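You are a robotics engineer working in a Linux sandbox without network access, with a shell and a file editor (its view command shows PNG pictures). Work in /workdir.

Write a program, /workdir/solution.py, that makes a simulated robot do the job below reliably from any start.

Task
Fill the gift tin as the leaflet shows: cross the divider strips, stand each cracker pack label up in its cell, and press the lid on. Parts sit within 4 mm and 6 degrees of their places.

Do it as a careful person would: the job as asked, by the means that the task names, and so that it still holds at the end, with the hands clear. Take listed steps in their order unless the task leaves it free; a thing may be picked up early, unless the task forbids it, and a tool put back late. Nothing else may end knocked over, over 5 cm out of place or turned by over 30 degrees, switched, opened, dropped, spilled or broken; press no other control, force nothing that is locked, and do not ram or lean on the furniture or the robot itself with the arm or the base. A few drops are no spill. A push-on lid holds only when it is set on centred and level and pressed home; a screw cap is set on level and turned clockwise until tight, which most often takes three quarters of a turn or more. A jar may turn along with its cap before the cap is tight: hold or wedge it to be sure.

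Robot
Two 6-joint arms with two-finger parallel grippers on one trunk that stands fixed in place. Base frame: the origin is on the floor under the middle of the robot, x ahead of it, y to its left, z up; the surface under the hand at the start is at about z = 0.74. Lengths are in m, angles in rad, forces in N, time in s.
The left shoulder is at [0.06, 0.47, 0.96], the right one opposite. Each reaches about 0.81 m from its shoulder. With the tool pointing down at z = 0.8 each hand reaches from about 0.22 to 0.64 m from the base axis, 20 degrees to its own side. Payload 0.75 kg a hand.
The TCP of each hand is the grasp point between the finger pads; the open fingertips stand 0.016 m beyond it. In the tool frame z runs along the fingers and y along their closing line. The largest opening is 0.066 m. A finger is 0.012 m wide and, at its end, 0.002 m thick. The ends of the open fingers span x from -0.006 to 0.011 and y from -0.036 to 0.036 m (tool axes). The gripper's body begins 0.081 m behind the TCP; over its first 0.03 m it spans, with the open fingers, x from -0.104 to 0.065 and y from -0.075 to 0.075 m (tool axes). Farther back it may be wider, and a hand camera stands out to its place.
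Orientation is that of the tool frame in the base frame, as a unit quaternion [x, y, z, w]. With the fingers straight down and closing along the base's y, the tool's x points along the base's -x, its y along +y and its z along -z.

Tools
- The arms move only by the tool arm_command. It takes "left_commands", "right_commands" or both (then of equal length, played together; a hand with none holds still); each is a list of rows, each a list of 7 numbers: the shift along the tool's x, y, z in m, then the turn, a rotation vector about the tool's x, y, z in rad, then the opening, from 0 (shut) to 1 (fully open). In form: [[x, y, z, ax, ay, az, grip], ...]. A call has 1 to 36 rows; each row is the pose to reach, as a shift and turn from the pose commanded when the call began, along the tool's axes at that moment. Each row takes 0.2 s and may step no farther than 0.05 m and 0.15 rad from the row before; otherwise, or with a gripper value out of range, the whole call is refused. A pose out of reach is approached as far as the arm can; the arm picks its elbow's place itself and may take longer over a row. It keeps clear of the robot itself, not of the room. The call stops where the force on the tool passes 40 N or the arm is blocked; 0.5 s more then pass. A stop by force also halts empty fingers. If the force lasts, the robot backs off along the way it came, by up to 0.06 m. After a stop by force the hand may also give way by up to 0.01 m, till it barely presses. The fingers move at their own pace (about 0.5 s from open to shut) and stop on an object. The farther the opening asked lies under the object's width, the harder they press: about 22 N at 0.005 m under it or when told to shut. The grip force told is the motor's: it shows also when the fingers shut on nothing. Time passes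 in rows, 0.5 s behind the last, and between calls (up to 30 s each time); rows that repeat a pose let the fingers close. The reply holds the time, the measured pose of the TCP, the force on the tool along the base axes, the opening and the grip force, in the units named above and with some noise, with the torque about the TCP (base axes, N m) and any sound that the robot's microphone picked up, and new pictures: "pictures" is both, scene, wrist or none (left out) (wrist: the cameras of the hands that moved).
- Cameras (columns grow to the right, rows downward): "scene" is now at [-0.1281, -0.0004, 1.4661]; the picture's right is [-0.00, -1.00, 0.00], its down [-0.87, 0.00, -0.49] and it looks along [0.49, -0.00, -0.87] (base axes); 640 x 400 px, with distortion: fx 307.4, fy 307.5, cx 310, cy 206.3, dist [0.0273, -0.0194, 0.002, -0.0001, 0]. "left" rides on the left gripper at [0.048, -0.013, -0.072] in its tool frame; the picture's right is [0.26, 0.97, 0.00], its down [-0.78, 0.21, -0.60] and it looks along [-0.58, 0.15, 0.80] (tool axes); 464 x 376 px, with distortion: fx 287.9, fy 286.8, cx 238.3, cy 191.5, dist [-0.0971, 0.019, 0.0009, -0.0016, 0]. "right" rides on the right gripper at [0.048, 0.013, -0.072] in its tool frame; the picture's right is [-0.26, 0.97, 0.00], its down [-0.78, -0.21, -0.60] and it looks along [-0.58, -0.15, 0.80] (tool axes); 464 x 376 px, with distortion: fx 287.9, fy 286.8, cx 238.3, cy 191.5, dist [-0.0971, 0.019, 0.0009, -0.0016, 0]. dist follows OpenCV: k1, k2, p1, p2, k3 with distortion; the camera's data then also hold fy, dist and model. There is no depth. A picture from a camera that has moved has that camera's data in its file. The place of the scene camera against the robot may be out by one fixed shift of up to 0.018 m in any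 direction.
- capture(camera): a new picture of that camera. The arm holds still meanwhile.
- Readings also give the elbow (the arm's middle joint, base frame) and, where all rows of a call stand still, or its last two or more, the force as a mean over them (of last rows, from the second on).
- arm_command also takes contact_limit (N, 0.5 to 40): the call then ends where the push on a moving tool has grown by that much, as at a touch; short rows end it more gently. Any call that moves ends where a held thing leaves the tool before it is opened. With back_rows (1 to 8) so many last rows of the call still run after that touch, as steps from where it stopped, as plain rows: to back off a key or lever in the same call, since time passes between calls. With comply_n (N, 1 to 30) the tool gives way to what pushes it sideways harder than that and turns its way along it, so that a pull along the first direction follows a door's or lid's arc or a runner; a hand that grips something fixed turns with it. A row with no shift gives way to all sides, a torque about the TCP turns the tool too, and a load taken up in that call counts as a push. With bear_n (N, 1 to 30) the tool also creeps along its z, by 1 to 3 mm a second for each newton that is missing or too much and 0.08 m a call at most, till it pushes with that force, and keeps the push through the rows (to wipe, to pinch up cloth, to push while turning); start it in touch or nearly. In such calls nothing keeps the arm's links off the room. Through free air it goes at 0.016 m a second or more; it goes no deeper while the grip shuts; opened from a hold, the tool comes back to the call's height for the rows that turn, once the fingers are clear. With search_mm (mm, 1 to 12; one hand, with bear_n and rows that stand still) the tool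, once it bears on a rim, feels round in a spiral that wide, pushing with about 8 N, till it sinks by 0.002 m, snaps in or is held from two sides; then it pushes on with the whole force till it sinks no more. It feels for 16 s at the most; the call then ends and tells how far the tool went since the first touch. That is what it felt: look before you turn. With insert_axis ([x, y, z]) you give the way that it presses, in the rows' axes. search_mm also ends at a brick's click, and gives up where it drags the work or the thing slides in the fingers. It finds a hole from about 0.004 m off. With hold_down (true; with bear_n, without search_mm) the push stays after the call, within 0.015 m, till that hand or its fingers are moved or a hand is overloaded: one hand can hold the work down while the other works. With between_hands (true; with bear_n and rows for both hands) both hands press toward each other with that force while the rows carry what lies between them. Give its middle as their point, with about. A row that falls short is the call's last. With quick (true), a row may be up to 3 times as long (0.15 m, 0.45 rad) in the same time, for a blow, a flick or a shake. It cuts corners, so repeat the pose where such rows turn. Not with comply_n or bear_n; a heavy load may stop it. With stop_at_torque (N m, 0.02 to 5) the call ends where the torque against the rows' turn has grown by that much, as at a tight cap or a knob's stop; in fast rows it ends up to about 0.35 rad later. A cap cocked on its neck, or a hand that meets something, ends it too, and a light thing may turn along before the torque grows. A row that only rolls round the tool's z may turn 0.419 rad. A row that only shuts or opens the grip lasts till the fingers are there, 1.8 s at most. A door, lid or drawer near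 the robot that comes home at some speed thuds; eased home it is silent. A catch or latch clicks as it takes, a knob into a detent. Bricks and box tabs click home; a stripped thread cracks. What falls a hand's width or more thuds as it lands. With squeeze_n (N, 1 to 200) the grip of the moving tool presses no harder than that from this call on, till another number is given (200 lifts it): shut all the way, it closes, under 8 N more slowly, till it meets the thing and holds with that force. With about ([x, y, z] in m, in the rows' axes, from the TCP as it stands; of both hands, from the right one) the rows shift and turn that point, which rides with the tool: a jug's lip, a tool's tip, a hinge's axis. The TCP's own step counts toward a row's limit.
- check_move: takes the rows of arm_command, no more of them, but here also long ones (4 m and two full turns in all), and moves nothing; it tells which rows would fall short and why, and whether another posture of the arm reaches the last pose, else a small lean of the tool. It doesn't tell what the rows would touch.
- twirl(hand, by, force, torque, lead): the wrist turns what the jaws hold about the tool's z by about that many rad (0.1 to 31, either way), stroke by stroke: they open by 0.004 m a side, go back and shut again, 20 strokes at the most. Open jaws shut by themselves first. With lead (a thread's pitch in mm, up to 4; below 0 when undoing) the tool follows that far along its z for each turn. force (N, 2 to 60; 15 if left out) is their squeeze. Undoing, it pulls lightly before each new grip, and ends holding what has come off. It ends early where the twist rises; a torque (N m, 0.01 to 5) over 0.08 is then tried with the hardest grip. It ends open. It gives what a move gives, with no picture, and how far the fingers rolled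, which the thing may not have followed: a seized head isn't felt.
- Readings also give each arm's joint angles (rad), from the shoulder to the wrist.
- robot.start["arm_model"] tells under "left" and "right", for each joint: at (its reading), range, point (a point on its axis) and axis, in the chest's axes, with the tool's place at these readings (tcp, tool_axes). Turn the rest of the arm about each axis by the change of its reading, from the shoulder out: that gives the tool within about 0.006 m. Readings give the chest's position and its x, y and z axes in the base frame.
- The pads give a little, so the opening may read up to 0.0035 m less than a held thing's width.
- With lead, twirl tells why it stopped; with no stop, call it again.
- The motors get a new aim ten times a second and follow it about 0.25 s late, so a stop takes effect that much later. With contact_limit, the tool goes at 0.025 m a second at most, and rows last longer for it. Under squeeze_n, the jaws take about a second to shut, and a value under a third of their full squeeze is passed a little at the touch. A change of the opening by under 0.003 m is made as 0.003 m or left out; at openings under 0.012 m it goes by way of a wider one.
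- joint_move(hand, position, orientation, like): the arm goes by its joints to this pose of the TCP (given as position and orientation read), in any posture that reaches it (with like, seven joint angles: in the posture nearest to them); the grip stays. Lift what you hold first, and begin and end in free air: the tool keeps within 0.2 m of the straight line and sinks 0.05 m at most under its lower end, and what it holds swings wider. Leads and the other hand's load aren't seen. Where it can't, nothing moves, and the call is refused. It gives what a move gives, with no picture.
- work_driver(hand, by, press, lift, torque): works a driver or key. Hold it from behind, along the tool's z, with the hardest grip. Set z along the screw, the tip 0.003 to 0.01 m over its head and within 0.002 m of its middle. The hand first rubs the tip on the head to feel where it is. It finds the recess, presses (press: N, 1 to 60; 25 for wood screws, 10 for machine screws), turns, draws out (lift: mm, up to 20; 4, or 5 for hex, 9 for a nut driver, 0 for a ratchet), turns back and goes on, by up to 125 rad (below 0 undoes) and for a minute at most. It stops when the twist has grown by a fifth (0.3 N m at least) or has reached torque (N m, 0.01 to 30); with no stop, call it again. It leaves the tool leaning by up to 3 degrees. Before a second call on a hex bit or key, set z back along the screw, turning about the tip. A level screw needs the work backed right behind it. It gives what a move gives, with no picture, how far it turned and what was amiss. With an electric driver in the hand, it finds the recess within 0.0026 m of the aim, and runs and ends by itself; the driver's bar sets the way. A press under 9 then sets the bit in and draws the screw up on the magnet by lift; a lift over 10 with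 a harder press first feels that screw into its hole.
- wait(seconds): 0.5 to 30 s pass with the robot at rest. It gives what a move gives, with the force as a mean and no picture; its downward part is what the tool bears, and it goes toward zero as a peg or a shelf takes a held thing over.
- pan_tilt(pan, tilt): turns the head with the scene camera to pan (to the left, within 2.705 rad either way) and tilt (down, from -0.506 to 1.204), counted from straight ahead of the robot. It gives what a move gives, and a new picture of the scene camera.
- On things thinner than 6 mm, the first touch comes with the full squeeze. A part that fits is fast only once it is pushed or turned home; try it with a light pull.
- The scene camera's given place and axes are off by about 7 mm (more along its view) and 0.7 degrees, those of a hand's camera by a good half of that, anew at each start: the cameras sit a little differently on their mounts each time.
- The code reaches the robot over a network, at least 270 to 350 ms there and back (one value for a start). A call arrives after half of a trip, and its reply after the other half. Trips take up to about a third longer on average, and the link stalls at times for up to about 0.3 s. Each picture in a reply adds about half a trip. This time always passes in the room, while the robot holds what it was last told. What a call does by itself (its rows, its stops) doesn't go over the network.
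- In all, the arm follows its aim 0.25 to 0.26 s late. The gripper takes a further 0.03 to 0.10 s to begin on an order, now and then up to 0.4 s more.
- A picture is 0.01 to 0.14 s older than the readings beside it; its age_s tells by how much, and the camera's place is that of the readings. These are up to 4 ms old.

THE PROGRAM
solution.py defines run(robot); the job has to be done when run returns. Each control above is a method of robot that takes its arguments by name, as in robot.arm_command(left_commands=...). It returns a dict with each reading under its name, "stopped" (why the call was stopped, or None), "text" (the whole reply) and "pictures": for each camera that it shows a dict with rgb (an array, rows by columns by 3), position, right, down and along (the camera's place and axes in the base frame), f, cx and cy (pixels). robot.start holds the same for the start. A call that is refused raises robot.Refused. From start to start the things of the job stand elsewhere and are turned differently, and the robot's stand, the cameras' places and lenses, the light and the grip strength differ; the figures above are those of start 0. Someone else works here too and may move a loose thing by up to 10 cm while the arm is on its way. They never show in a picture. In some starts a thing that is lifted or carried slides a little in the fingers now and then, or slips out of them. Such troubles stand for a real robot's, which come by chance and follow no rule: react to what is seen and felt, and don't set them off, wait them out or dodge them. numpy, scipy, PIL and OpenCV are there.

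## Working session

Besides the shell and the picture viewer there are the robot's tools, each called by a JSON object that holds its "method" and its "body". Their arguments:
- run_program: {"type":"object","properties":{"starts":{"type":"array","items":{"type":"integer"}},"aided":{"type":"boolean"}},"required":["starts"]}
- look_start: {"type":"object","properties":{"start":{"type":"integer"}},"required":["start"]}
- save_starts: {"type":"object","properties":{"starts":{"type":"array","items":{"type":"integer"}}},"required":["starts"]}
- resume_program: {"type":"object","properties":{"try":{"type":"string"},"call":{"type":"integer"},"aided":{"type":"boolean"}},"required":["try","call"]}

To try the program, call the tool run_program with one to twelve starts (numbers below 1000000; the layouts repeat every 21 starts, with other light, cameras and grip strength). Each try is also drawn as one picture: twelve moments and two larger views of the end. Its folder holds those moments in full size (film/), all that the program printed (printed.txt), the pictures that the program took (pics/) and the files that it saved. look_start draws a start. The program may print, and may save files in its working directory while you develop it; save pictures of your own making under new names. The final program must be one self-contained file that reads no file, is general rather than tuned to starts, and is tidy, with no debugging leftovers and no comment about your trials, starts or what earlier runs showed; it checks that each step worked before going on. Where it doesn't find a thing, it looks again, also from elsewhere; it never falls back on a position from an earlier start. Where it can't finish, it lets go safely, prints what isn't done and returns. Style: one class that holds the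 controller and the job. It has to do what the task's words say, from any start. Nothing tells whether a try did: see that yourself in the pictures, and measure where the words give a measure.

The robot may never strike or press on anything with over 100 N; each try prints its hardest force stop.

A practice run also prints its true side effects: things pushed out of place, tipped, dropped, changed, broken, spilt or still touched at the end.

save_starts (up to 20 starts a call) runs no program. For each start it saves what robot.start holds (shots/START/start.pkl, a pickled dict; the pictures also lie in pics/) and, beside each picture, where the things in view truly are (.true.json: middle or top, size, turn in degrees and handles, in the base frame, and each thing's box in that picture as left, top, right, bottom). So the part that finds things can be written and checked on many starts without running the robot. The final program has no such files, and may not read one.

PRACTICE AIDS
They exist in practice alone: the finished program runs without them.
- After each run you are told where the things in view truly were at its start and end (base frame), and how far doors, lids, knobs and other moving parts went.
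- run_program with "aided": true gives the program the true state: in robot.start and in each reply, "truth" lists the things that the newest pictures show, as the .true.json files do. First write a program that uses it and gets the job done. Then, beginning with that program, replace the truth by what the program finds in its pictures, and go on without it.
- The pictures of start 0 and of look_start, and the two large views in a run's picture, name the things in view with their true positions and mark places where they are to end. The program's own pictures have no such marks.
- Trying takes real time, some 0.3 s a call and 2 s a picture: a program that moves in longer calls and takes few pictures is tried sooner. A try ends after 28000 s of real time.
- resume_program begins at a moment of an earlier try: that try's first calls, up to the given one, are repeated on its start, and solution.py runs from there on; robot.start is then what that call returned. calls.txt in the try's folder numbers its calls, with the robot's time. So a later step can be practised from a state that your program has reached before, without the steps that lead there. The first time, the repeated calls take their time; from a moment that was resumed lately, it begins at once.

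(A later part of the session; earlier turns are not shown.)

```bash
cd /workdir && cat src/d_core.py
```

```text
# Where each unknown lies in the calibration filter's state.
SLOTS = {"left": slice(0, 15), "right": slice(15, 30), "scene": slice(30, 36),
         "tin": slice(36, 40), "rack": slice(40, 44), "lid": slice(44, 48), "pack": slice(48, 52)}
CLEAR_HEIGHT, PLATE_EDGE, PLATE_TOP, SEALER_EDGE = 0.82, 0.172, 0.833, 0.58
BLOCK_HALF, RACK_HALF = 0.045, np.array([STRIP_HALF, 0.062])
PACK_GRIP_DEPTH, PACK_LIFT, PACK_RELEASE, PACK_SQUEEZE = 0.006, 0.078, 0.0535, 12
STRIP_LIFT, LID_CARRY = 0.072, 0.895
MOST_SETBACKS = 5
GRIP_WIDTHS = {"strip": (0.0005, 0.005), "wall": (0.0005, 0.006), "pack": (0.044, 0.052), "lid": (0.012, 0.028)}


class GiftTinJob:
    """Controls both arms and the cameras, and does the job with them."""

    def __init__(self, robot):
        self.robot = robot
        self.reading = robot.start
        self.aim = {}
        self.opening = {hand: WIDEST for hand in HANDS}
        lag = np.array([[0, 0, 2.2, 0], [0, -2.9, 3.5, 1.6], [0, -2.3, 3, 1], [0, -7, 2.5, 1],
                        [0, -4, 3, 1], [0, 0, 3, 0]]) / 1000
        doubt = np.array([[0.5, 0, 1, 0], [2, 0.4, 2, 0.3], [1, 0.4, 1.5, 0.2], [1, 2, 1, 1],
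                          [1, 2, 1, 1], [1, 0, 1, 0]]) / 1000
        self.lag = {hand: lag.copy() for hand in HANDS}
        self.lag_spread = {hand: np.array([np.diag(row ** 2) for row in doubt]) for hand in HANDS}
        self.mount = {hand: camera_mount(hand) for hand in HANDS}
        self.mount_fits = {hand: [] for hand in HANDS}
        arm = [0.025, 0.012, 0.012, 0.04, 0.035, 0.035] + [0.004] * 6 + [0.003] * 3
        self.state = np.zeros(52)
        self.spread = np.diag(np.array(arm + arm + [0.012] * 6 + [0.001] * 16) ** 2)
        self.load = {hand: None for hand in HANDS}
        self.scene = None
        self.block = None
        self.packs = []
        self.racked = list(range(4))
        self.slots_up = {}
        self.seated = 0
        self.filled = {}
        self.covered = False
        self.snapped = False
        self.closed = False

    # The arms.

    def joints(self, hand):
        """The joint angles as read, refined by the finer reading of the tool's position."""
        q = np.delete(self.reading[hand + "_joint angles"], 2)
        slopes = jacobian(hand, q)[:3]
        miss = self.reading[hand + "_position"] - links(hand, q)[0][:3, 3]
        return q + slopes.T @ np.linalg.solve(slopes @ slopes.T + 0.04 * np.eye(3), miss)

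    def arm_base(self, hand, state):
        return shift(SHOULDER[hand]) @ twist(state[SLOTS[hand]][6:12]) @ shift(-SHOULDER[hand])

    def tool(self, hand, q=None, state=None):
        """Where the tool truly is at joint readings q, as far as the calibration tells."""
        state = self.state if state is None else state
        q = self.joints(hand) if q is None else q
        return self.arm_base(hand, state) @ links(hand, q + state[SLOTS[hand]][:6])[0]

    def solve(self, hand, pose, near=None, margin=0.0):
        """The joint readings at which the tool truly is at `pose`, or None."""
        q = joints_for(hand, inv(self.arm_base(hand, self.state)) @ pose, near)
        q = None if q is None else q - self.state[SLOTS[hand]][:6]
        return q if within_limits(q, margin) else None

    def lag_terms(self, hand, q, heading):
        torques = weight_torques(hand, q)
        return np.column_stack([np.ones(6), torques, heading, heading * np.abs(torques)])

    def lead(self, hand, q, heading):
        """The command that brings the soft joints to q against their weight and friction."""
        return q + (self.lag[hand] * self.lag_terms(hand, q, heading)).sum(1)

    def learn_lag(self, hand, aim, heading):
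        q = self.joints(hand)
        noises = np.array([1.2, 1.5, 3, 3, 3, 3]) / 1000
        for joint, terms in enumerate(self.lag_terms(hand, q, heading)):
            miss = aim[joint] - q[joint] - self.lag[hand][joint] @ terms
            if abs(heading[joint]) == 1 and abs(miss) < 0.015:
                spread = self.lag_spread[hand][joint] + np.diag([0.0003, 0, 0.0003, 0]) ** 2
                gain = spread @ terms / (terms @ spread @ terms + noises[joint] ** 2)
                self.lag[hand][joint] += gain * miss
                self.lag_spread[hand][joint] = spread - np.outer(gain, terms @ spread)

    def jump(self, hand, q):
        """Goes to q by the robot's own joint move, after which the commanded pose is known exactly."""
        aim = self.lead(hand, q, np.zeros(6))
        pose = links(hand, aim)[0]
        self.reading = self.robot.joint_move(
            hand=hand, position=pose[:3, 3].tolist(), like=np.insert(aim, 2, 0).tolist(),
            orientation=Rotation.from_matrix(pose[:3, :3]).as_quat().tolist())
        self.aim[hand] = aim

    def send(self, hand, aims, **options):
        """Commands these joint angles one after the other; tells whether all of them were run."""
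        steps = [self.aim[hand]]
        for aim in aims:
            step = untwist(inv(links(hand, steps[-1])[0]) @ links(hand, aim)[0])
            count = int(max(norm(step[:3]) / 0.04, norm(step[3:]) / 0.12)) + 1
            steps += list(np.linspace(steps[-1], aim, count + 1)[1:])
        steps = steps[1:]
        while steps:
            origin, rows = inv(links(hand, self.aim[hand])[0]), []
            while steps and len(rows) < 36 and (not rows or norm(rows[-1][3:6]) < 1.9):
                self.aim[hand] = steps.pop(0)
                rows.append([*untwist(origin @ links(hand, self.aim[hand])[0]).tolist(), self.opening[hand] / WIDEST])
            self.reading = self.robot.arm_command(**{hand + "_commands": rows}, **options)
            if self.reading["stopped"] or "out of reach" in self.reading["text"]:
                self.aim[hand] = self.joints(hand)
                return False
        return True

    def follow(self, hand, path, free=True, **options):
        """Takes the joints along `path`, leading each by its friction, and leaves them at rest."""
        path = np.vstack([self.joints(hand), path])
        headings = np.clip(np.gradient(path, axis=0) * len(path) / 0.002, -1, 1)
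        aims = [self.lead(hand, q, heading) for q, heading in zip(path, headings)]
        done = self.send(hand, aims + [aims[-1]] * 2 + [self.lead(hand, path[-1], np.zeros(6))], **options)
        if done and free:
            self.learn_lag(hand, aims[-1], headings[-1])
        return done

    def route(self, hand, poses, near=None, margin=0.0):
        """The joint readings that take the tool through these poses, or None where the arm can't follow."""
        path = []
        for pose in poses:
            near = self.solve(hand, pose, near, margin)
            if near is None or (path and np.abs(near - path[-1]).max() > 0.8):
                return None
            path.append(near)

    def settle(self, hand, pose, tolerance, free):
        """Corrects the tool's pose until it lies within `tolerance` of `pose`."""
        for _ in range(4):
            miss = untwist(inv(pose) @ self.tool(hand))
            if norm(miss[:2]) < tolerance and abs(miss[2]) < 1.5 * tolerance and norm(miss[3:]) < 14 * tolerance:
                break
            self.glide(hand, pose, free=free)

    def glide(self, hand, pose, step=0.012, tolerance=None, free=True):
        """Moves the tool in a straight line to `pose`, by `step` a row."""
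        start = self.tool(hand)
        change = untwist(inv(start) @ pose)
        shares = eased(max(norm(change[:3]), 0.2 * norm(change[3:])) / step)
        path = self.route(hand, between(start, pose, shares), self.joints(hand))
        require(path is not None, f"the {hand} arm can't reach along its way")
        require(self.follow(hand, path, free), f"the {hand} arm was stopped")
        if tolerance:
            self.settle(hand, pose, tolerance, free)

    def work_down(self, hand, pose):
        """Lowers the tool to `pose` in short steps, each correcting the last; tells whether nothing caught."""
        drift, miss = np.zeros(3), (self.tool(hand) - pose)[:3, 3]
        while miss[2] > 0.0025:
            goal = max(-0.0015, miss[2] - (0.006 if miss[2] > 0.02 else 0.009))
            self.glide(hand, shift(goal * Z - drift) @ pose, 0.002, free=False)
            before, miss = miss, (self.tool(hand) - pose)[:3, 3]
            drift = np.clip(drift + 0.6 * miss * [1, 1, 0], -0.0015, 0.0015)
            if before[2] - miss[2] < 0.0012:
                break
        return miss[2] < 0.004

    def body(self, hand):
        """Points on the hand and on what it holds, in the tool frame."""
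        load, points = self.load[hand], hand_points(WIDEST)
        return np.vstack([points, carry(load.pose, SHAPES[load.kind])]) if load else points

    def altitude(self, pose, body):
        """How far the body at `pose` stays above the height that clears all things on the table."""
        points = carry(pose, body)
        beside = (points[:, 0] < PLATE_EDGE + 0.01) | (points[:, 1] > SEALER_EDGE)
        return (points[:, 2] - CLEAR_HEIGHT - 0.03 * beside).min()

    def swing(self, hand, q):
        """Goes to q along a straight line of the joints, arched so that the hand and its load stay high."""
        require(q is not None, f"the {hand} arm can't reach its goal")
        lift = np.eye(6)[1]
        if self.joints(hand)[4] * q[4] < 0:
            self.swing(hand, self.joints(hand) - 0.3 * lift)
            self.jump(hand, q - 0.35 * lift)
        start, body = self.joints(hand), self.body(hand)
        span = np.abs(q - start)
        if span.max() < 0.02:
            return
        shares = eased(max(span[3:].max() / 0.11, span[:3].max() / 0.06))
        least = min(0.01, *(self.altitude(self.tool(hand, end), body) for end in (start, q))) - 0.002
        for arch in np.arange(0, 0.7, 0.04):
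            path = start + np.outer(shares, q - start) - arch * np.outer(np.sin(np.pi * shares), lift)
            if min(self.altitude(self.tool(hand, step), body) for step in path) >= least:
                break
        require(self.follow(hand, path), f"the {hand} arm was stopped")

    def squeeze(self, hand, opening, force=200):
        self.opening[hand] = opening
        self.send(hand, [self.aim[hand]] * (3 if force == 200 else 7), squeeze_n=force)
        return self.reading[hand + "_opening"]

    def parking(self, hand):
        return joints_for(hand, frame(axes(-Z, Y), [0.3, -0.47 * SIDE[hand], 1.05]))

    def park(self, hand):
        self.swing(hand, self.parking(hand))

    # The cameras and their calibration.

    def picture(self, camera):
        self.reading = {**self.reading, **self.robot.capture(camera=camera)}
        return self.view(camera, self.reading)

    def view(self, camera, reading):
        view = view_of(reading["pictures"][camera])
        view.camera = camera
        if camera in HANDS:
            view.q, opening = self.joints(camera), reading[camera + "_opening"]
            if opening > WIDEST - 0.002 and len(self.mount_fits[camera]) < 5:
                self.calibrate_mount(view, opening)
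            view.hidden = finger_wedges(self.mount[camera], opening)
        for hand in set(HANDS) - {camera}:
            parts = [carry(inv(self.camera(view)) @ self.tool(hand), part) for part in hand_parts(reading[hand + "_opening"])]
            view.hidden += [shadow(part) for part in parts if part[:, 2].min() > 0.03]
        return view

    def behind_load(self, view, hand):
        """The view without what the hand's load hides."""
        load = self.load[hand]
        points = carry(inv(self.camera(view)) @ self.tool(hand) @ load.pose, SHAPES[load.kind])
        return Record(**{**vars(view), "hidden": view.hidden + [shadow(points)]})

    def calibrate_mount(self, view, opening):
        """Finds how the camera sits on the gripper from the outline of the fingers."""
        built = camera_mount(view.camera)
        spread = adjoint(built) @ scatter(0.004, 0.005) @ adjoint(built).T
        fit = fit_model(view, inv(built), lambda eye: finger_edges(opening), spread)
        if fit and fit.share > 0.7:
            fits = self.mount_fits[view.camera]
            fits.append((fit.merit, untwist(inv(fit.pose @ built))))
            self.mount[view.camera] = built @ twist(max(fits, key=lambda entry: entry[0])[1])

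    def camera(self, view, state=None):
        state = self.state if state is None else state
        errors = state[SLOTS[view.camera]]
        if view.camera == "scene":
            return view.stated @ twist(errors)
        return self.tool(view.camera, view.q, state) @ frame(turn(errors[12:])) @ self.mount[view.camera]

    def place(self, thing, state=None):
        values = (self.state if state is None else state)[SLOTS[thing]]
        return upright(values[:3], values[3])

    def loosen(self, thing, position, yaw, pose=None):
        """Tells the filter that the thing may have moved by so much, or that it now lies about at `pose`."""
        slot = SLOTS[thing]
        if pose is not None:
            self.state[slot] = [*pose[:3, 3], yaw_of(pose)]
            self.spread[slot, :] = self.spread[:, slot] = 0
        self.spread[slot, slot] += np.diag([position, position, 0 if pose is None else 0.0004, yaw]) ** 2

    def expected(self, view, thing, state):
        """The thing's pose as the camera should see it, and how that depends on the filter's state."""
        pose = inv(self.camera(view, state)) @ self.place(thing, state)
        slopes = np.zeros((6, len(state)))
        for index in np.r_[SLOTS[view.camera], SLOTS[thing]]:
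            other = state + 1e-5 * np.eye(len(state))[index]
            slopes[:, index] = untwist(inv(self.camera(view, other) @ pose) @ self.place(thing, other)) / 1e-5
        return pose, slopes

    def see(self, view, thing, model, share=0.6, rough=None):
        """Fits the thing's edges in the picture and corrects its place and the calibration by that.

        With `rough`, the thing is sought anew about that pose, as this view has it.
        """
        guess, slopes = self.expected(view, thing, self.state)
        if rough is not None:
            guess = inv(self.camera(view)) @ rough
        lever = adjoint(inv(guess))
        play = lever @ scatter(0.0004, 0.002) @ lever.T
        spread = 1.5 * slopes @ self.spread @ slopes.T + 2 * play + scatter([0.003, 0.003, 0.0005], [0.002, 0.002, 0.02])
        fit = fit_model(view, guess, model, spread if rough is None else scatter(0.007, [0.015, 0.015, 0.06]))
        if fit is None or fit.share < share or fit.hits.sum() < 20:
            return None
        if rough is not None:
            self.loosen(thing, 0.1, 0.1, rough)
            guess, slopes = self.expected(view, thing, self.state)
        noise = inv(fit.information / 6 + 10 * np.eye(6)) + play
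        miss = untwist(inv(guess) @ fit.pose)
        if miss @ np.linalg.solve(slopes @ self.spread @ slopes.T + noise, miss) > 20:
            self.loosen(thing, 0.01, 0.05)
        state = self.state
        for _ in range(3):
            guess, slopes = self.expected(view, thing, state)
            gain = self.spread @ slopes.T @ inv(slopes @ self.spread @ slopes.T + noise)
            state = self.state + gain @ (untwist(inv(guess) @ fit.pose) + slopes @ (state - self.state))
        self.state, self.spread = state, self.spread - gain @ slopes @ self.spread
        self.spread = (self.spread + self.spread.T) / 2
        return fit

    def see_load(self, view, hand, model, spread, share=0.6):
        """Fits the hand's load in the picture and corrects how it lies in the hand."""
        to_camera = inv(self.camera(view)) @ self.tool(hand)
        fit = fit_model(view, to_camera @ self.load[hand].pose, model, spread)
        if fit is None or fit.share < share or fit.hits.sum() < 20:
            return None
        self.load[hand].pose = inv(to_camera) @ fit.pose
        return fit

    def viewpoint(self, hand, target, toward, distance, roll=None, avoid=()):
        """Joint angles at which the hand's camera looks at `target` from about the direction `toward`."""
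        now, choices = self.joints(hand), []
        offset = inv(self.mount[hand] @ frame(turn(X, 0.1)))
        for azimuth in np.arange(0, 2 * np.pi, np.pi / 8):
            for slant in (0.05, 0.3, 0.5, 0.7, 0.9, 1.05):
                side = turn(Z, azimuth) @ turn(Y, slant) @ Z
                for reach in distance * np.array([1, 1.25, 1.6]):
                    cost = 3 * norm(side - unit(toward)) + 2 * (reach / distance - 1)
                    choices += [(cost, side, reach)]
        best = (np.inf, None)
        for cost, side, reach in sorted(choices, key=lambda choice: choice[0]):
            if cost > best[0]:
                break
            for spin in np.arange(0, 2 * np.pi, np.pi / 8):
                pose = frame(axes(-side, turn(Z, spin) @ Y), target + side * reach) @ offset
                q = self.solve(hand, pose, margin=0.06)
                if q is None or q[4] < 0.25 or abs(q[3]) > 1.3 or pose[2, 2] > -0.35:
                    continue
                body = carry(pose, hand_points(WIDEST))
                if self.altitude(pose, hand_points(WIDEST)) < 0.035 or (
                        len(avoid) and norm(body[:, None] - avoid, axis=2).min() < 0.06):
                    continue
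                total = cost + 0.3 * abs(q[3]) + 0.25 * abs(q[5] - (now[5] if roll is None else roll))
                best = min(best, (total, q), key=lambda entry: entry[0])
        return best[1]
```

```bash
cd /workdir && cat src/e_plan.py
```

```text
    # Planning.

    def pack_tops(self, tin, but=None):
        loose = [pack.top for pack in self.packs if pack is not but]
        return loose + [self.cell_top(cell, tin) for cell in self.filled]

    def cell_top(self, cell, tin):
        return carry(tin, [cell[0] * CELL, cell[1] * CELL, TIN_FLOOR + PACK_HEIGHT])

    def headroom(self, poses, opening, margin, tin=None, tops=(), rack=True, lid=True):
        """How far the hand at these poses stays above all within `margin` of it; with no opening, but for its fingers."""
        hand = hand_points(opening) if opening else np.vstack(hand_parts(0)[1:])
        points = np.vstack([carry(pose, hand) for pose in poses])
        margin = np.tile(margin + 0.012 * (hand[:, 2] < -0.06), len(poses))

        def gap(pose, half):
            return (np.abs(carry(inv(pose), points)[:, :2]) - half).max(1)

        zones = [(points[:, 0] - PLATE_EDGE, PLATE_TOP - TABLE), (SEALER_EDGE - points[:, 1], 0.1),
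                 (0.33 - points[:, 1], 0.026), (gap(self.block, BLOCK_HALF), 0.06)]
        zones += [(norm(points[:, :2] - top[:2], axis=1) - PACK_RADIUS, top[2] - TABLE) for top in tops]
        if rack:
            zones.append((gap(self.place("rack"), RACK_HALF), RACK_TOP if self.racked else 0.02))
        if lid:
            zones.append((gap(self.place("lid"), LID_HALF), TIN_HEIGHT))
        if tin is not None:
            zones.append((np.maximum(gap(tin, TIN_OUTER), -gap(tin, TIN_INNER)), TIN_HEIGHT))
        return (points[:, 2] - TABLE - np.max([(gaps < margin) * height for gaps, height in zones], 0)).min()

    def strip_pose(self, strip):
        return self.place("rack") @ shift([0, (1.5 - strip) * RACK_PITCH, RACK_TOP])

    def plan_seat(self, held, seat, tin):
        """Which way round the right hand best sets a strip, held at `held`, into its seat."""
        plans = []
        for half_turn in QUARTERS[::2]:
            pose = tin @ SEATS[seat] @ half_turn @ inv(held)
            path = self.route("right", [raised(pose, STRIP_LIFT), pose])
            if path is not None and path[:, 4].min() > 0 and self.headroom([pose], 0.014, 0.003, tin) > 0.004:
                plans.append(Record(cost=strain(path) + 0.02 * abs(path[0, 5]), seat=SEATS[seat] @ half_turn))
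        return min(plans, key=lambda plan: plan.cost, default=None)

    def plan_strip(self, strip, seat, tin):
        """How the right hand holds a strip so that it reaches both the rack and the seat."""
        best = None
        choices = product((0, 0.012, -0.012, 0.047, -0.047), np.arange(-6, 7) * 0.1, (0, np.pi))
        for offset, lean, heading in sorted(choices, key=lambda choice: 8 * abs(choice[0]) + abs(choice[1])):
            cost = 8 * abs(offset) + abs(lean)
            if best and cost > best.cost:
                break
            hold = pinch(upright([offset, 0, -0.007], heading), lean)
            pose = self.strip_pose(strip) @ hold
            path = self.route("right", [hover(pose), pose, raised(pose, 0.08)])
            ending = path is not None and path[:, 4].min() > 0 and self.plan_seat(inv(hold), seat, tin)
            if ending and self.headroom([pose], 0.024, 0.004, tin, self.pack_tops(tin), rack=False) > 0.004:
                cost += strain(path) + ending.cost + 0.02 * abs(path[0, 5])
                if not best or cost < best.cost:
                    best = Record(cost=cost, hold=hold)
        return best

    def pack_grips(self, top, hands, tin, tops, steepest=1.0):
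        """The ways to take a pack whose top is at `top`, easiest first."""
        for lean in sorted(np.arange(-9, 10) * 0.11, key=lambda lean: abs(lean) + 0.3 * max(0, lean - 0.3)):
            grips = []
            for hand, heading in product(hands if abs(lean) <= steepest else (), np.arange(24) * np.pi / 12):
                hold = pinch(shift(-PACK_GRIP_DEPTH * Z), lean)
                pose = upright(top, heading) @ hold
                if norm(pose[:3, 3] - HAND * pose[:3, 2] - SHOULDER[hand]) > UPPER_ARM + FOREARM:
                    continue
                path = self.route(hand, [hover(pose), pose, raised(pose, PACK_LIFT)], margin=0.05)
                if path is None or path[:, 4].min() < 0.2:
                    continue
                margin = next((m for m in (0.014, 0.006) if self.headroom([pose], WIDEST, m, tin, tops) > 0.005), None)
                if margin:
                    cost = abs(lean) + strain(path) + 0.03 * abs(path[0, 5]) + 0.2 * (margin < 0.01)
                    grips.append(Record(cost=cost, hand=hand, heading=heading, hold=hold, lean=lean))
            for hand in hands:
                yield from sorted((grip for grip in grips if grip.hand == hand), key=lambda grip: grip.cost)[:1]

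    def plan_drop(self, hand, held, top, tin, tops):
        """How the hand stands a pack, held at `held`, with its top at `top`, and from how high it lets go."""
        plans = []
        for heading in yaw_of(tin) + np.arange(16) * np.pi / 8:
            pose = upright(top, heading) @ inv(held)
            path = self.route(hand, [raised(pose, PACK_LIFT), pose], margin=0.04)
            if path is not None and path[:, 4].min() > 0.2:
                height = max(0.001, 0.0015 - self.headroom([pose], PACK_RELEASE, 0.002, tin, tops))
                cost = 40 * height + strain(path) + 0.03 * abs(path[0, 5])
                if height < 0.018:
                    plans.append(Record(cost=cost, heading=heading, height=height))
        return min(plans, key=lambda plan: plan.cost, default=None)

    def plan_pack(self, top, cells, hands, tin, tops):
        """The best grip with which a pack goes straight from `top` into one of these cells."""
        best = None
        for grip in self.pack_grips(top, hands, tin, tops, steepest=0.6):
            if best and abs(grip.lean) > best.cost:
                break
            for cell in cells if grip.lean < 0.4 else ():
                drop = self.plan_drop(grip.hand, inv(grip.hold), self.cell_top(cell, tin), tin, tops)
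                if drop and (not best or grip.cost + 0.3 * drop.cost < best.cost):
                    best = Record(cost=grip.cost + 0.3 * drop.cost, grip=grip, cell=cell)
        return best

    def bare_table(self, spot):
        """Whether the last picture from the head shows nothing but the table around this spot."""
        grid = level_grid(spot, 0.04, 0.008, TABLE)
        colours = sample(tints(self.scene), project(self.scene, carry(inv(self.camera(self.scene)), grid)))
        return shade_shares(colours)[..., 0].mean() > 0.93

    def plan_aside(self, pack, hands, way):
        """A grip and a free spot, off the tin's `way`, from which the pack is easy to put into the tin later."""
        tops = self.pack_tops(way[0], but=pack)
        spots = level_grid((0.4, 0), (0.15, 0.48), 0.03, pack.top[2]).reshape(-1, 3)
        room = np.min([(np.abs(carry(inv(pose), spots)[:, :2]) - half).max(1) for pose, half in
                       [(pose, TIN_OUTER) for pose in way] + [(self.place("rack"), RACK_HALF), (self.place("lid"), LID_HALF)]]
                      + [norm(spots[:, :2] - top[:2], axis=1) - PACK_RADIUS for top in tops + [pack.top]], 0)
        costs = norm(spots[:, :2] - [0.3, 0.3], axis=1) - 2 * np.minimum(room, 0.075)
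        spots = [spot for spot in spots[np.argsort(costs)][room[np.argsort(costs)] > 0.05] if self.bare_table(spot)]
        for grip in self.pack_grips(pack.top, hands, way[0], tops):
            for spot in spots:
                drop = self.plan_drop(grip.hand, inv(grip.hold), spot, way[0], tops)
                if drop and drop.height < 0.002 and self.plan_pack(spot, self.open_cells(pack.flavour), HANDS, way[-1], tops):
                    return Record(grip=grip, spot=spot)
        return None

    def in_the_way(self, poses, opening, but=None):
        """The loose packs that the hand would touch at these poses."""
        return [pack for pack in self.packs if pack is not but and self.headroom(poses, opening, 0.008, None, [pack.top]) < 0.004]

    def plan_cover(self, held, near, tin):
        """From which side the right hand, coming from the joint angles `near`, hooks the lid held at `held` over the tin."""
        plans, start = [], self.tool("right", near)
        for quarter, slope in product(range(4), (0.12, 0.18)):
            end = tin @ lid_hooked(quarter, slope) @ inv(held)
            away = shift(0.025 * (tin @ QUARTERS[quarter])[:3, 0]) @ end
            poses = between(start, raised(end, LID_CARRY - end[2, 3]), np.linspace(0, 1, 12)) + [end, away, raised(away, 0.08)]
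            path = self.route("right", poses, near, 0.03)
            if path is not None and np.abs(path[:, 4]).min() > 0.2 and self.headroom([end, away], 0, 0.002, tin, lid=False) > 0.004:
                cost = strain(path) + 0.1 * np.abs(path[0] - path[-1]).sum() + 4 * (slope - 0.12)
                plans.append(Record(cost=cost, quarter=quarter, slope=slope))
        return min(plans, key=lambda plan: plan.cost, default=None)

    def plan_lid(self, tin):
        """By which edge, and with which bend of the wrist, the right hand takes the lid to the tin."""
        plans = []
        for quarter, slant, flip, pitch, roll in product(QUARTERS, (0, 0.3, -0.3, 0.6, -0.6), (1, -1), (0.3, 0.45), (0, np.pi)):
            hold = quarter @ lid_hold(slant, flip, pitch)
            pose = self.place("lid") @ hold
            away = shift(-0.03 * pose[:3, 2]) @ pose
            path = self.route("right", [raised(away, 0.08), away, pose, raised(pose, LID_CARRY - pose[2, 3])], roll * np.eye(6)[3], 0.03)
            if path is None or np.abs(path[:, 4]).min() < 0.2 or self.headroom([pose, away], 0, 0.002, tin) < 0.002:
                continue
            held = inv(lid_hold(slant, flip, 0))
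            ending = self.plan_cover(held, path[-1], tin)
            if ending:
                cost = strain(path) + ending.cost + 0.4 * abs(slant) + 0.1 * (path[0, 4] < 0) + 2 * (pitch - 0.3)
                plans.append(Record(cost=cost, hold=hold, held=held, near=path[0]))
        return min(plans, key=lambda plan: plan.cost, default=None)

    def awkwardness(self, tin, stages, limit):
        """How hard these stages of the job would be with the tin standing there; infinite beyond `limit`."""
        worst = 0
        for strip, seat in product(self.racked[:1] if "strips" in stages else (), reversed(range(self.seated, 4))):
            plan = self.plan_strip(strip, seat, tin)
            worst = max(worst, plan.cost if plan else np.inf)
            if worst > limit:
                return np.inf
        holds = [inv(pinch(shift(-PACK_GRIP_DEPTH * Z), lean)) for lean in (0.11, 0.22)]
        for cell in (cell for flavour in CELLS for cell in self.open_cells(flavour) if "packs" in stages):
            if not any(self.plan_drop("left", held, self.cell_top(cell, tin), tin, []) for held in holds):
                return np.inf
        return worst if "lid" not in stages or self.plan_lid(tin) else np.inf

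    def tin_room(self, tin):
        """The gap between the tin at this pose and the rack, the lid or the robot's plate."""
        rim = carry(tin, TIN_OUTLINE)
        gaps = [(np.abs(carry(inv(self.place(thing)), rim)[:, :2]) - half).max(1).min()
                for thing, half in (("rack", RACK_HALF), ("lid", LID_HALF))]
        return min(*gaps, rim[:, 0].min() - PLATE_EDGE)

    def plan_drag(self, way, hands):
        """By which wall a hand draws the tin along `way`, and which packs have to go first."""
        plans = []
        offsets, depth = ((CELL / 2, -CELL / 2), 0.002) if self.filled else ((0, 0.05, -0.05), 0.011)
        for hand, quarter, offset, lean, heading in product(hands, QUARTERS, offsets, np.arange(-3, 4) * 0.18, (1, -1)):
            hold = quarter @ pinch(upright([TIN_OUTER - 0.001, offset, TIN_HEIGHT - depth], heading * np.pi / 2), lean)
            poses = [tin @ hold for tin in way]
            path = self.route(hand, [hover(poses[0])] + poses + [hover(poses[-1])], margin=0.05)
            if path is not None and path[:, 4].min() > 0.2 and self.headroom(poses, 0.024, 0.006) > 0.005:
                swept = [pack for pack in self.packs if min(
                    norm(np.maximum(np.abs(carry(inv(tin), pack.top)[:2]) - TIN_OUTER, 0)) for tin in way[1:]) < PACK_RADIUS + 0.014]
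                swept += [pack for pack in self.in_the_way(poses, 0.024) if not any(pack is other for other in swept)]
                plans.append(Record(cost=abs(lean) + 3 * abs(offset) + strain(path) + len(swept), hand=hand, hold=hold, blocking=swept))
        return min(plans, key=lambda plan: plan.cost, default=None)

    def plan_way(self, stages):
        """Poses along which the tin comes to a spot that suits these stages of the job."""
        def remoteness(spot):
            return norm(np.subtract(spot, (0.3, 0.01, 0)) * [3, 3, 0.5])

        tin, best = self.place("tin"), Record(cost=1.8, way=None)
        least = min(0.012, self.tin_room(tin) - 0.002)
        spots = product(np.arange(0.28, 0.36, 0.015), np.arange(-0.05, 0.14, 0.015), np.arange(-2, 4) * 0.14)
        for spot in sorted(spots, key=remoteness):
            goal = upright([*spot[:2], TABLE], spot[2])
            cost = remoteness(spot) + 15 * max(0, 0.025 - self.tin_room(goal))
            if cost > best.cost - 0.15 or self.tin_room(goal) < 0.013:
                continue
            shares = np.linspace(0, 1, 13)
            ways = ([shift(bulge * np.sin(np.pi * share) * Y) @ pose for pose, share in zip(between(tin, goal, shares), shares)]
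                    for bulge in (0, 0.03, 0.06, -0.03))
            way = next((way for way in ways if min(map(self.tin_room, way)) >= least), None)
            cost += self.awkwardness(goal, stages, best.cost - cost) if way else np.inf
            if cost < best.cost:
                best = Record(cost=cost, way=way)
        return best.way

    def open_cells(self, flavour):
        return [cell for cell in CELLS[flavour] if cell not in self.filled]
```

```bash
cd /workdir && cat src/f_job.py
```

```text
    # Looking.

    def tin_model(self):
        return lambda eye: tin_edges(eye, self.seated, self.filled)

    def rack_model(self):
        return lambda eye: rack_edges(eye, self.racked)

    def free_hands(self):
        return [hand for hand in HANDS if not self.load[hand]]

    def holder(self, kind):
        return next((hand for hand in HANDS if self.load[hand] and self.load[hand].kind == kind), None)

    def other_hand(self, hand):
        other = HANDS[hand == "left"]
        pivots = links(other, self.joints(other))[2]
        return np.vstack([carry(self.tool(other), self.body(other)), np.linspace(pivots[2], pivots[3], 12)])

    def go_look(self, hand, target, toward, distance, roll=None):
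        self.swing(hand, self.viewpoint(hand, target, toward, distance, roll, self.other_hand(hand)))
        return self.picture(hand)

    def views_of(self, hand, target, distance):
        """Pictures of `target` by this hand's camera: from where it is, then from other sides."""
        yield self.picture(hand)
        back = unit((SHOULDER[hand] - target) * [1, 1, 0])
        for side in (0.7, -0.7):
            yield self.go_look(hand, target, Z + 0.5 * back + side * np.cross(Z, back), distance)

    def study_tin(self, hand, count):
        """Looks at the tin with the wrist turned either way, which calibrates the arm where it will work."""
        middle = carry(self.place("tin"), 0.03 * Z)
        back, seen = unit((SHOULDER[hand] - middle) * [1, 1, 0]), 0
        for slant, roll in ((0.2, 1.2), (0.8, -1.2), (0.5, 0), (0, -0.6)):
            seen += bool(self.see(self.go_look(hand, middle, Z + slant * back, 0.23, roll), "tin", self.tin_model()))
            if seen == count:
                return
        require(False, "the tin isn't where it was")

    def overviews(self):
        """Pictures of the bench: the last one from the head, then new ones from each free hand in turn."""
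        yield self.scene
        for x, hand in product((0.4, 0.58), self.free_hands()):
            view = self.go_look(hand, np.array([x, -0.2 * SIDE[hand], TABLE]), [-0.4, 0, 1], 0.36)
            self.park(hand)
            yield view

    def spot(self, thing, model):
        """Finds the thing wherever it stands on the table."""
        require(any(self.see(view, thing, model, 0.55, rough) for view in self.overviews()
                    for rough in outlines(view, self.camera(view), thing)), f"the {thing} can't be seen")

    def spot_packs(self):
        """Finds the packs that stand on the table, looking on until all that are still wanted are found."""
        held = [load.flavour for load in self.load.values() if load and load.kind == "pack"]
        wanted = {flavour: len(self.open_cells(flavour)) - held.count(flavour) for flavour in CELLS}
        self.packs = []
        for view in self.overviews():
            for pack in find_packs(view, self.camera(view), BENCH_MIDDLE, BENCH_HALF, TABLE + PACK_HEIGHT):
                outside = np.abs(carry(inv(self.place("tin")), pack.top)[:2]).max() > TIN_OUTER
                if outside and wanted[pack.flavour] and all(norm(pack.top - other.top) > 0.04 for other in self.packs):
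                    wanted[pack.flavour] -= 1
                    self.packs.append(pack)
            if not any(wanted.values()):
                return

    def look_over(self):
        """Finds all things anew, and with that calibrates the cameras against the arms."""
        self.scene = self.picture("scene")
        if not self.holder("lid"):
            self.spot("lid", lid_edges)
            self.block = self.block if self.covered else self.place("lid")
        if self.covered:
            lid = self.place("lid")
            return self.loosen("tin", 0.002, 0.01, upright([*lid[:2, 3], TABLE], yaw_of(lid)))
        self.spot("tin", self.tin_model())
        if self.racked:
            self.spot("rack", self.rack_model())
        for hand in self.free_hands():
            self.study_tin(hand, 2)
            self.park(hand)
        self.spot_packs()

    def sight_pack(self, view, flavour, top):
        """Where the top of the pack that stands near `top` is, or None."""
        found = [pack for pack in find_packs(view, self.camera(view), top, 0.025, top[2]) if pack.flavour == flavour]
        if found and self.see(view, "pack", pack_edges(flavour), rough=upright(found[0].top, 0)):
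            return np.r_[self.place("pack")[:2, 3], top[2]]
        return None

    def shows_strip(self, view, seat):
        """Whether the top edge of a strip runs within a few millimetres of this seat's."""
        tin = inv(self.camera(view)) @ self.place("tin")
        reach = int(np.ceil(0.002 * view.focal[0] / norm(tin[:3, 3])))
        found = profiles(view, tin, lambda eye: seat_edges(eye, seat, self.filled), reach)
        return found is not None and np.mean(found.answer.max(1) > 10) > 0.75

    def shows_pack(self, view, cell):
        """Whether the pack that belongs in this cell stands in it, label up."""
        flavour, top = next(name for name in CELLS if cell in CELLS[name]), self.cell_top(cell, self.place("tin"))
        guess = inv(self.camera(view)) @ upright(top, 0)
        fit = fit_model(view, guess, pack_edges(flavour), scatter([0.002, 0.002, 0.002], [0.03, 0.03, 0.001]))
        if fit is None or fit.hits.sum() < 35:
            return False
        miss = untwist(inv(guess) @ fit.pose)
        return fit.share > 0.6 and norm(miss[:2]) < 0.006 and miss[2] < 0.005 and norm(miss[3:5]) < 0.1

    # The steps of the job.

    def grips(self, hand, kind):
        least, most = GRIP_WIDTHS[kind]
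        return least < self.reading[hand + "_opening"] < most

    def grasp(self, hand, kind, force=200):
        self.squeeze(hand, 0, force)
        require(self.grips(hand, kind), f"the {hand} hand missed the {kind}")

    def take_pack(self, pack, grip):
        hand = grip.hand
        self.park(HANDS[hand == "left"])
        self.opening[hand] = WIDEST
        self.swing(hand, self.solve(hand, hover(upright(pack.top, grip.heading) @ grip.hold)))
        sightings = (self.sight_pack(view, pack.flavour, pack.top) for view in self.views_of(hand, pack.top, 0.17))
        top = next((top for top in sightings if top is not None), None)
        require(top is not None, f"a {pack.flavour} pack isn't where it was")
        pack.top, pose = top, upright(top, grip.heading) @ grip.hold
        self.swing(hand, self.solve(hand, hover(pose)))
        self.glide(hand, raised(pose, 0.022), tolerance=0.002)
        self.glide(hand, pose, 0.006, 0.0013)
        self.grasp(hand, "pack", PACK_SQUEEZE)
        held = inv(self.tool(hand)) @ upright(top, grip.heading)
        held[1, 3] = 0
        self.load[hand] = Record(kind="pack", pose=held, flavour=pack.flavour)
        self.packs = [other for other in self.packs if other is not pack]
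        self.glide(hand, raised(pose, PACK_LIFT))

    def check_pack(self, hand):
        """Looks how the pack lies in the hand; gives the picture."""
        view = self.picture(hand)
        model = pack_edges(self.load[hand].flavour)
        require(self.see_load(view, hand, model, scatter([0.004, 0.0007, 0.004], [0.01, 0.08, 0.001])),
                "the pack in the hand can't be seen")
        return view

    def let_go(self, hand, opening):
        """Opens the fingers a little and draws them up clear before they open all the way."""
        self.squeeze(hand, opening)
        self.load[hand] = None
        start = self.tool(hand)
        self.glide(hand, raised(start, 0.035), 0.007)
        self.opening[hand] = WIDEST
        self.glide(hand, hover(start))

    def set_aside(self, pack, way):
        """Stands the pack where it is off the tin's way and easy to take later, first clearing what hinders that."""
        hands = self.free_hands()
        plan = self.plan_aside(pack, hands, way)
        if plan is None:
            grip = next(self.pack_grips(pack.top, hands, way[0], []), None)
            require(grip, f"a {pack.flavour} pack is out of reach")
            hindering = self.in_the_way([upright(pack.top, grip.heading) @ grip.hold], WIDEST, but=pack)
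            plans = ((other, self.plan_aside(other, hands, way)) for other in hindering)
            pack, plan = next(((other, plan) for other, plan in plans if plan), (pack, None))
            require(plan, f"a {pack.flavour} pack can't be taken")
        self.take_pack(pack, plan.grip)
        self.stand_pack(plan.grip.hand, plan.spot)

    def stand_pack(self, hand, spot):
        load, tin = self.load[hand], self.place("tin")
        drop = self.plan_drop(hand, load.pose, spot, tin, self.pack_tops(tin))
        require(drop, "the pack can't be stood on the table")
        pose = upright(spot, drop.heading) @ inv(load.pose)
        self.swing(hand, self.solve(hand, raised(pose, PACK_LIFT)))
        self.glide(hand, raised(pose, 0.015))
        self.glide(hand, pose, 0.004, free=False)
        self.let_go(hand, 0.058)
        self.packs.append(Record(flavour=load.flavour, top=spot))

    def bring_tin(self, stages):
        """Sees to it that the tin stands where the first of these stages, and if it can the later ones, can be done."""
        if self.awkwardness(self.place("tin"), stages[:1], 1.3) < np.inf:
            return
        way = self.plan_way(stages) or self.plan_way(stages[:1])
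        require(way, "there is no spot for the tin within reach")
        for _ in range(12):
            drag = self.plan_drag(way, self.free_hands())
            require(drag, "the tin is out of reach")
            if not drag.blocking:
                return self.drag_tin(drag, way)
            self.set_aside(min(drag.blocking, key=lambda pack: pack.top[0]), way)
        require(False, "the tin's way can't be cleared")

    def drag_tin(self, drag, way):
        hand = drag.hand
        self.park(HANDS[hand == "left"])
        self.study_tin(hand, 1)
        pose = self.place("tin") @ drag.hold
        require(norm((pose - way[0] @ drag.hold)[:3, 3]) < 0.01, "the tin isn't where it was")
        self.opening[hand] = 0.016 if self.filled else 0.024
        self.swing(hand, self.solve(hand, hover(pose)))
        self.glide(hand, raised(pose, 0.025), tolerance=0.002)
        self.glide(hand, pose, 0.006, 0.0015)
        self.grasp(hand, "wall")
        fine = [step for start, end in zip(way, way[1:]) for step in between(start, end, (0.5, 1))]
        path = self.route(hand, [raised(tin @ drag.hold, 0.002) for tin in fine], self.joints(hand))
        require(path is not None and self.follow(hand, path, free=False), "the tin couldn't be drawn near")
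        self.glide(hand, way[-1] @ drag.hold, 0.003, free=False)
        tin = self.tool(hand) @ inv(drag.hold)
        self.loosen("tin", 0.005, 0.05, upright([*tin[:2, 3], TABLE], yaw_of(tin)))
        self.let_go(hand, 0.016)
        for hand in sorted(HANDS, key=lambda other: other != drag.hand):
            if not self.load[hand]:
                self.study_tin(hand, 2)
                self.park(hand)

    def read_slots(self, view):
        """Tells the strips with their slots up by the gaps in their top edges."""
        white, gaps = whiteness(view), {}
        for strip in self.racked:
            to_camera, depths = inv(self.camera(view)) @ self.strip_pose(strip), []
            for middle in (-CELL / 2, CELL / 2):
                line = carry(to_camera, np.outer(middle + np.arange(-0.012, 0.0121, 0.0005), X) - 0.0007 * Z)
                if in_sight(view, line).all():
                    shade = sample(white.rgb, project(view, line))[:, 0]
                    depths.append(1 - shade[14:-14].min() / np.median(shade))
            gaps[strip] = np.mean(depths) if depths else np.nan
        order = sorted(gaps, key=gaps.get, reverse=True)
        if np.isnan(list(gaps.values())).any() or gaps[order[1]] < 2 * gaps[order[2]]:
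            return False
        self.slots_up = {strip: strip in order[:2] for strip in order}
        return True

    def take_strip(self):
        hand, tin = "right", self.place("tin")
        if not self.slots_up:
            middle = carry(self.place("rack"), RACK_TOP * Z)
            self.swing(hand, self.viewpoint(hand, middle, Z, 0.2, None, self.other_hand(hand)))
            require(any(self.see(view, "rack", self.rack_model()) and self.read_slots(view)
                        for view in self.views_of(hand, middle, 0.2)), "the strips can't be told apart")
        plans = [(strip, self.plan_strip(strip, self.seated, tin)) for strip in self.racked if self.slots_up[strip] == (self.seated < 2)]
        strip, plan = next(((strip, plan) for strip, plan in plans if plan), (None, None))
        require(plan, "the next strip is out of reach")
        self.opening[hand] = WIDEST
        self.swing(hand, self.solve(hand, hover(self.strip_pose(strip) @ plan.hold)))
        views = self.views_of(hand, self.strip_pose(strip)[:3, 3], 0.2)
        require(any(self.see(view, "rack", self.rack_model()) for view in views), "the rack isn't where it was")
        pose = self.strip_pose(strip) @ plan.hold
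        self.swing(hand, self.solve(hand, hover(pose)))
        self.opening[hand] = 0.024
        self.glide(hand, raised(pose, 0.025), tolerance=0.0015)
        self.glide(hand, pose, 0.005, 0.001)
        self.grasp(hand, "strip")
        held = inv(self.tool(hand)) @ self.strip_pose(strip)
        held[1, 3] = 0
        self.load[hand] = Record(kind="strip", pose=held)
        self.racked.remove(strip)
        self.loosen("rack", 0.002, 0.01)
        self.glide(hand, raised(pose, 0.02), 0.005)
        self.glide(hand, raised(pose, 0.08))

    def watch_tin(self):
        """A slanting picture of the tin from the left hand, which keeps clear of the right one."""
        return self.go_look("left", carry(self.place("tin"), 0.06 * Z), [-0.4, 0.7, 1], 0.27)

    def sight_along_strip(self, hand):
        """Measures the held strip against the tin in one picture by the hand's own camera."""
        view = self.picture(hand)
        self.see_load(whiteness(view), hand, strip_edges, scatter([0.0005, 0.0005, 0.0005], [0.004, 0.003, 0.012]))
        self.loosen("tin", 0.002, 0.012)
        require(self.see(self.behind_load(view, hand), "tin", self.tin_model()), "the tin isn't where it was")

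    def set_strip(self):
        hand = "right"
        if not self.load[hand]:
            self.take_strip()
        load = self.load[hand]
        plan = self.plan_seat(load.pose, self.seated, self.place("tin"))
        require(plan, "the strip's seat is out of reach")

        def seated(height):
            return raised(self.place("tin") @ plan.seat @ inv(load.pose), height)

        self.swing(hand, self.solve(hand, seated(STRIP_LIFT)))
        view = self.watch_tin()
        require(self.see(self.behind_load(view, hand), "tin", self.tin_model()), "the tin isn't where it was")
        require(self.see_load(whiteness(view), hand, strip_edges, scatter([0.005, 0.0003, 0.005], [0.005, 0.06, 0.003]), 0.5),
                "the strip in the hand can't be seen")
        self.glide(hand, seated(0.067), 0.005, 0.0012)
        self.glide(hand, seated(0.052), 0.004)
        self.sight_along_strip(hand)
        for aside in (0, -0.001, 0.001, -0.002, 0.002):
            outward = np.sign(carry(inv(self.place("tin") @ plan.seat), SHOULDER[hand])[1]) * -Y
            pose = shift((self.place("tin") @ plan.seat)[:3, :3] @ outward * (aside - 0.0004)) @ seated(0)
            self.glide(hand, raised(pose, 0.039), 0.003, 0.001)
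            if self.work_down(hand, pose):
                break
            self.glide(hand, seated(0.052), 0.003, free=False)
            self.sight_along_strip(hand)
        else:
            require(False, "the strip catches above its seat")
        self.let_go(hand, 0.014)
        self.loosen("tin", 0.002, 0.01)
        self.seated += 1
        self.park(hand)
        view = self.watch_tin()
        require(self.see(view, "tin", self.tin_model()), "the tin isn't where it was")
        self.park("left")
        require(self.shows_strip(view, self.seated - 1), "the strip isn't in its seat")

    def set_pack(self, flavour):
        hand = self.holder("pack")
        if hand is None:
            tin = self.place("tin")
            packs = [pack for pack in self.packs if pack.flavour == flavour]
            require(packs, f"no {flavour} pack can be seen")
            plans = [(pack, self.plan_pack(pack.top, self.open_cells(flavour), HANDS, tin, self.pack_tops(tin, but=pack))) for pack in packs]
            if not any(plan for _, plan in plans):
                return self.set_aside(min(packs, key=lambda pack: pack.top[0]), [tin])
            pack, plan = max(((pack, plan) for pack, plan in plans if plan), key=lambda entry: entry[1].cost)
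            self.take_pack(pack, plan.grip)
            hand = plan.grip.hand
        self.lower_pack(hand)

    def lower_pack(self, hand):
        load = self.load[hand]

        def plan():
            tin = self.place("tin")
            drops = [(cell, self.plan_drop(hand, load.pose, self.cell_top(cell, tin), tin, self.pack_tops(tin)))
                     for cell in self.open_cells(load.flavour)]
            require(any(drop for _, drop in drops), "the pack's cell is out of reach")
            return min(((cell, drop) for cell, drop in drops if drop), key=lambda entry: entry[1].cost)

        def standing(height):
            return raised(upright(self.cell_top(cell, self.place("tin")), drop.heading) @ inv(load.pose), height)

        cell, drop = plan()
        self.swing(hand, self.solve(hand, standing(PACK_LIFT)))
        view = self.check_pack(hand)
        require(self.see(self.behind_load(view, hand), "tin", self.tin_model()), "the tin isn't where it was")
        self.glide(hand, standing(0.064), 0.008, 0.0012)
        self.glide(hand, standing(0.039), 0.007, 0.001)
        self.glide(hand, standing(drop.height), 0.005, free=False)
        require(self.tool(hand)[2, 3] < standing(drop.height + 0.005)[2, 3], "the pack didn't go into its cell")
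        self.let_go(hand, PACK_RELEASE)
        self.loosen("tin", 0.001, 0.005)
        views = self.views_of(hand, self.cell_top(cell, self.place("tin")), 0.2)
        require(any(self.shows_pack(view, cell) for view in views), "the pack doesn't stand in its cell")
        self.filled[cell] = load.flavour

    def take_lid(self):
        hand = "right"
        self.opening[hand] = WIDEST
        middle = self.place("lid")[:3, 3]
        self.swing(hand, self.viewpoint(hand, middle, [-0.2, 0, 1], 0.25, 0))
        require(any(self.see(view, "lid", lid_edges) for view in self.views_of(hand, middle, 0.25)), "the lid isn't where it was")
        plan = self.plan_lid(self.place("tin"))
        require(plan, "the lid is out of reach")

        def holding(back=0.0):
            return self.place("lid") @ plan.hold @ shift(-back * Z)

        self.swing(hand, self.solve(hand, raised(holding(0.03), 0.08), plan.near))
        require(self.see(self.picture(hand), "lid", lid_edges, 0.4), "the lid isn't where it was")
        self.block = self.place("lid")
        self.opening[hand] = 0.045
        self.glide(hand, holding(0.025), 0.008)
        self.glide(hand, holding(), 0.004, 0.001)
        self.grasp(hand, "lid")
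        self.load[hand] = Record(kind="lid", pose=plan.held)
        self.glide(hand, raised(holding(), 0.03), 0.005)
        self.glide(hand, raised(holding(), LID_CARRY - holding()[2, 3]), 0.008)

    def lay_lid(self):
        hand = "right"
        load = self.load[hand]
        require(self.see_load(self.picture("scene"), hand, lid_edges, scatter(0.006, [0.05, 0.05, 0.1])), "the lid in the hand can't be seen")
        plan = self.plan_cover(load.pose, self.joints(hand), self.place("tin"))
        require(plan, "the lid can't be brought over the tin")

        def hooked(overshoot, height):
            return self.place("tin") @ lid_hooked(plan.quarter, plan.slope, overshoot, height) @ inv(load.pose)

        view = self.watch_tin()
        require(self.see(view, "tin", self.tin_model()), "the tin isn't where it was")
        self.glide(hand, hooked(0.004, LID_CARRY - hooked(0, 0)[2, 3]), 0.012)
        for spread in (scatter(0.005, [0.03, 0.03, 0.06]), scatter(0.002, 0.02)):
            require(self.see_load(self.picture("left"), hand, lid_edges, spread), "the lid in the hand can't be seen")
            self.glide(hand, hooked(0.004, 0.022), 0.005, 0.0007)
        self.glide(hand, hooked(0.004, 0.004), 0.002, free=False)
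        self.glide(hand, hooked(0, 0.002), 0.002, free=False)
        self.squeeze(hand, 0.026)
        self.load[hand] = None
        away = shift(0.025 * (self.place("tin") @ QUARTERS[plan.quarter])[:3, 0]) @ self.tool(hand)
        self.glide(hand, raised(away, 0.002), 0.003, free=False)
        self.covered = True
        self.glide(hand, raised(away, 0.08))
        self.park(hand)

    def lean(self, hand, force, until):
        """Leans down with the fingertips, harder and harder up to `force`; tells whether the sound `until` was heard."""
        q = self.joints(hand)
        rest, give = self.lead(hand, q, np.zeros(6)), -jacobian(hand, q)[2] / STIFFNESS
        for push in np.arange(12, 2 * force, 5):
            aims = list(np.linspace(self.aim[hand], rest + push * give, 5)[1:])
            going = self.send(hand, aims + aims[-1:] * 3)
            heard = until in self.reading["text"]
            if heard or not going or self.reading[hand + "_force"][2] > force:
                break
        self.send(hand, np.linspace(self.aim[hand], rest, 4)[1:])
        return heard

    def sight_cover(self):
        """The pose of the lid that lies on the tin, in the tin's frame."""
        view = self.watch_tin()
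        tin = inv(self.camera(view)) @ self.place("tin")
        fit = fit_model(view, tin @ shift((LID_SEATED + 0.005) * Z), lid_edges, scatter(0.005, [0.04, 0.04, 0.03]))
        require(fit and fit.share > 0.6, "the lid doesn't lie on the tin")
        return inv(tin) @ fit.pose

    def rub(self, hand, pose, radius):
        """Draws what lies under the fingertips lightly to `pose` and once round it."""
        centre = raised(pose, self.tool(hand)[2, 3] - pose[2, 3] - 0.002)
        shares = np.linspace(0, 1, 24)
        circle = [shift(turn(Z, 4 * np.pi * share) @ X * radius * min(1, 2 * np.sin(np.pi * share))) @ centre for share in shares]
        path = self.route(hand, between(self.tool(hand), centre, (0.3, 0.6)) + circle, self.joints(hand))
        require(path is not None and self.follow(hand, path, free=False), f"the {hand} arm was stopped")

    def press_lid(self):
        hand, tin = "left", self.place("tin")
        lid = self.sight_cover()
        poses = (pinch(tin @ upright((LID_SEATED + 0.007) * Z, heading), 0) for heading in np.arange(8) * np.pi / 4)
        pose = min(poses, key=lambda pose: np.inf if (q := self.solve(hand, pose, margin=0.1)) is None else abs(q[5]))
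        touch = shift(tin[:3, :3] @ (lid[:3, 3] - LID_SEATED * Z)) @ pose
        self.opening[hand] = 0
        self.swing(hand, self.solve(hand, raised(touch, 0.05)))
        self.glide(hand, raised(touch, 0.012), 0.006)
        self.glide(hand, raised(touch, -0.004), 0.002, free=False)
        for radius in (0.003, 0.004, 0.005):
            if self.tool(hand)[2, 3] < pose[2, 3] + 0.003:
                break
            self.rub(hand, pose, radius)
            self.glide(hand, raised(pose, max(-0.003, self.tool(hand)[2, 3] - pose[2, 3] - 0.009)), 0.002, free=False)
        self.snapped |= self.tool(hand)[2, 3] < pose[2, 3] + 0.004 and self.lean(hand, 30, "snap")
        self.glide(hand, raised(pose, 0.06))
        self.opening[hand] = WIDEST
        lid = self.sight_cover()
        require(self.snapped and lid[2, 3] < LID_SEATED + 0.003 and norm(lid[2, :2]) < 0.03, "the lid isn't home")
        self.closed = True
```

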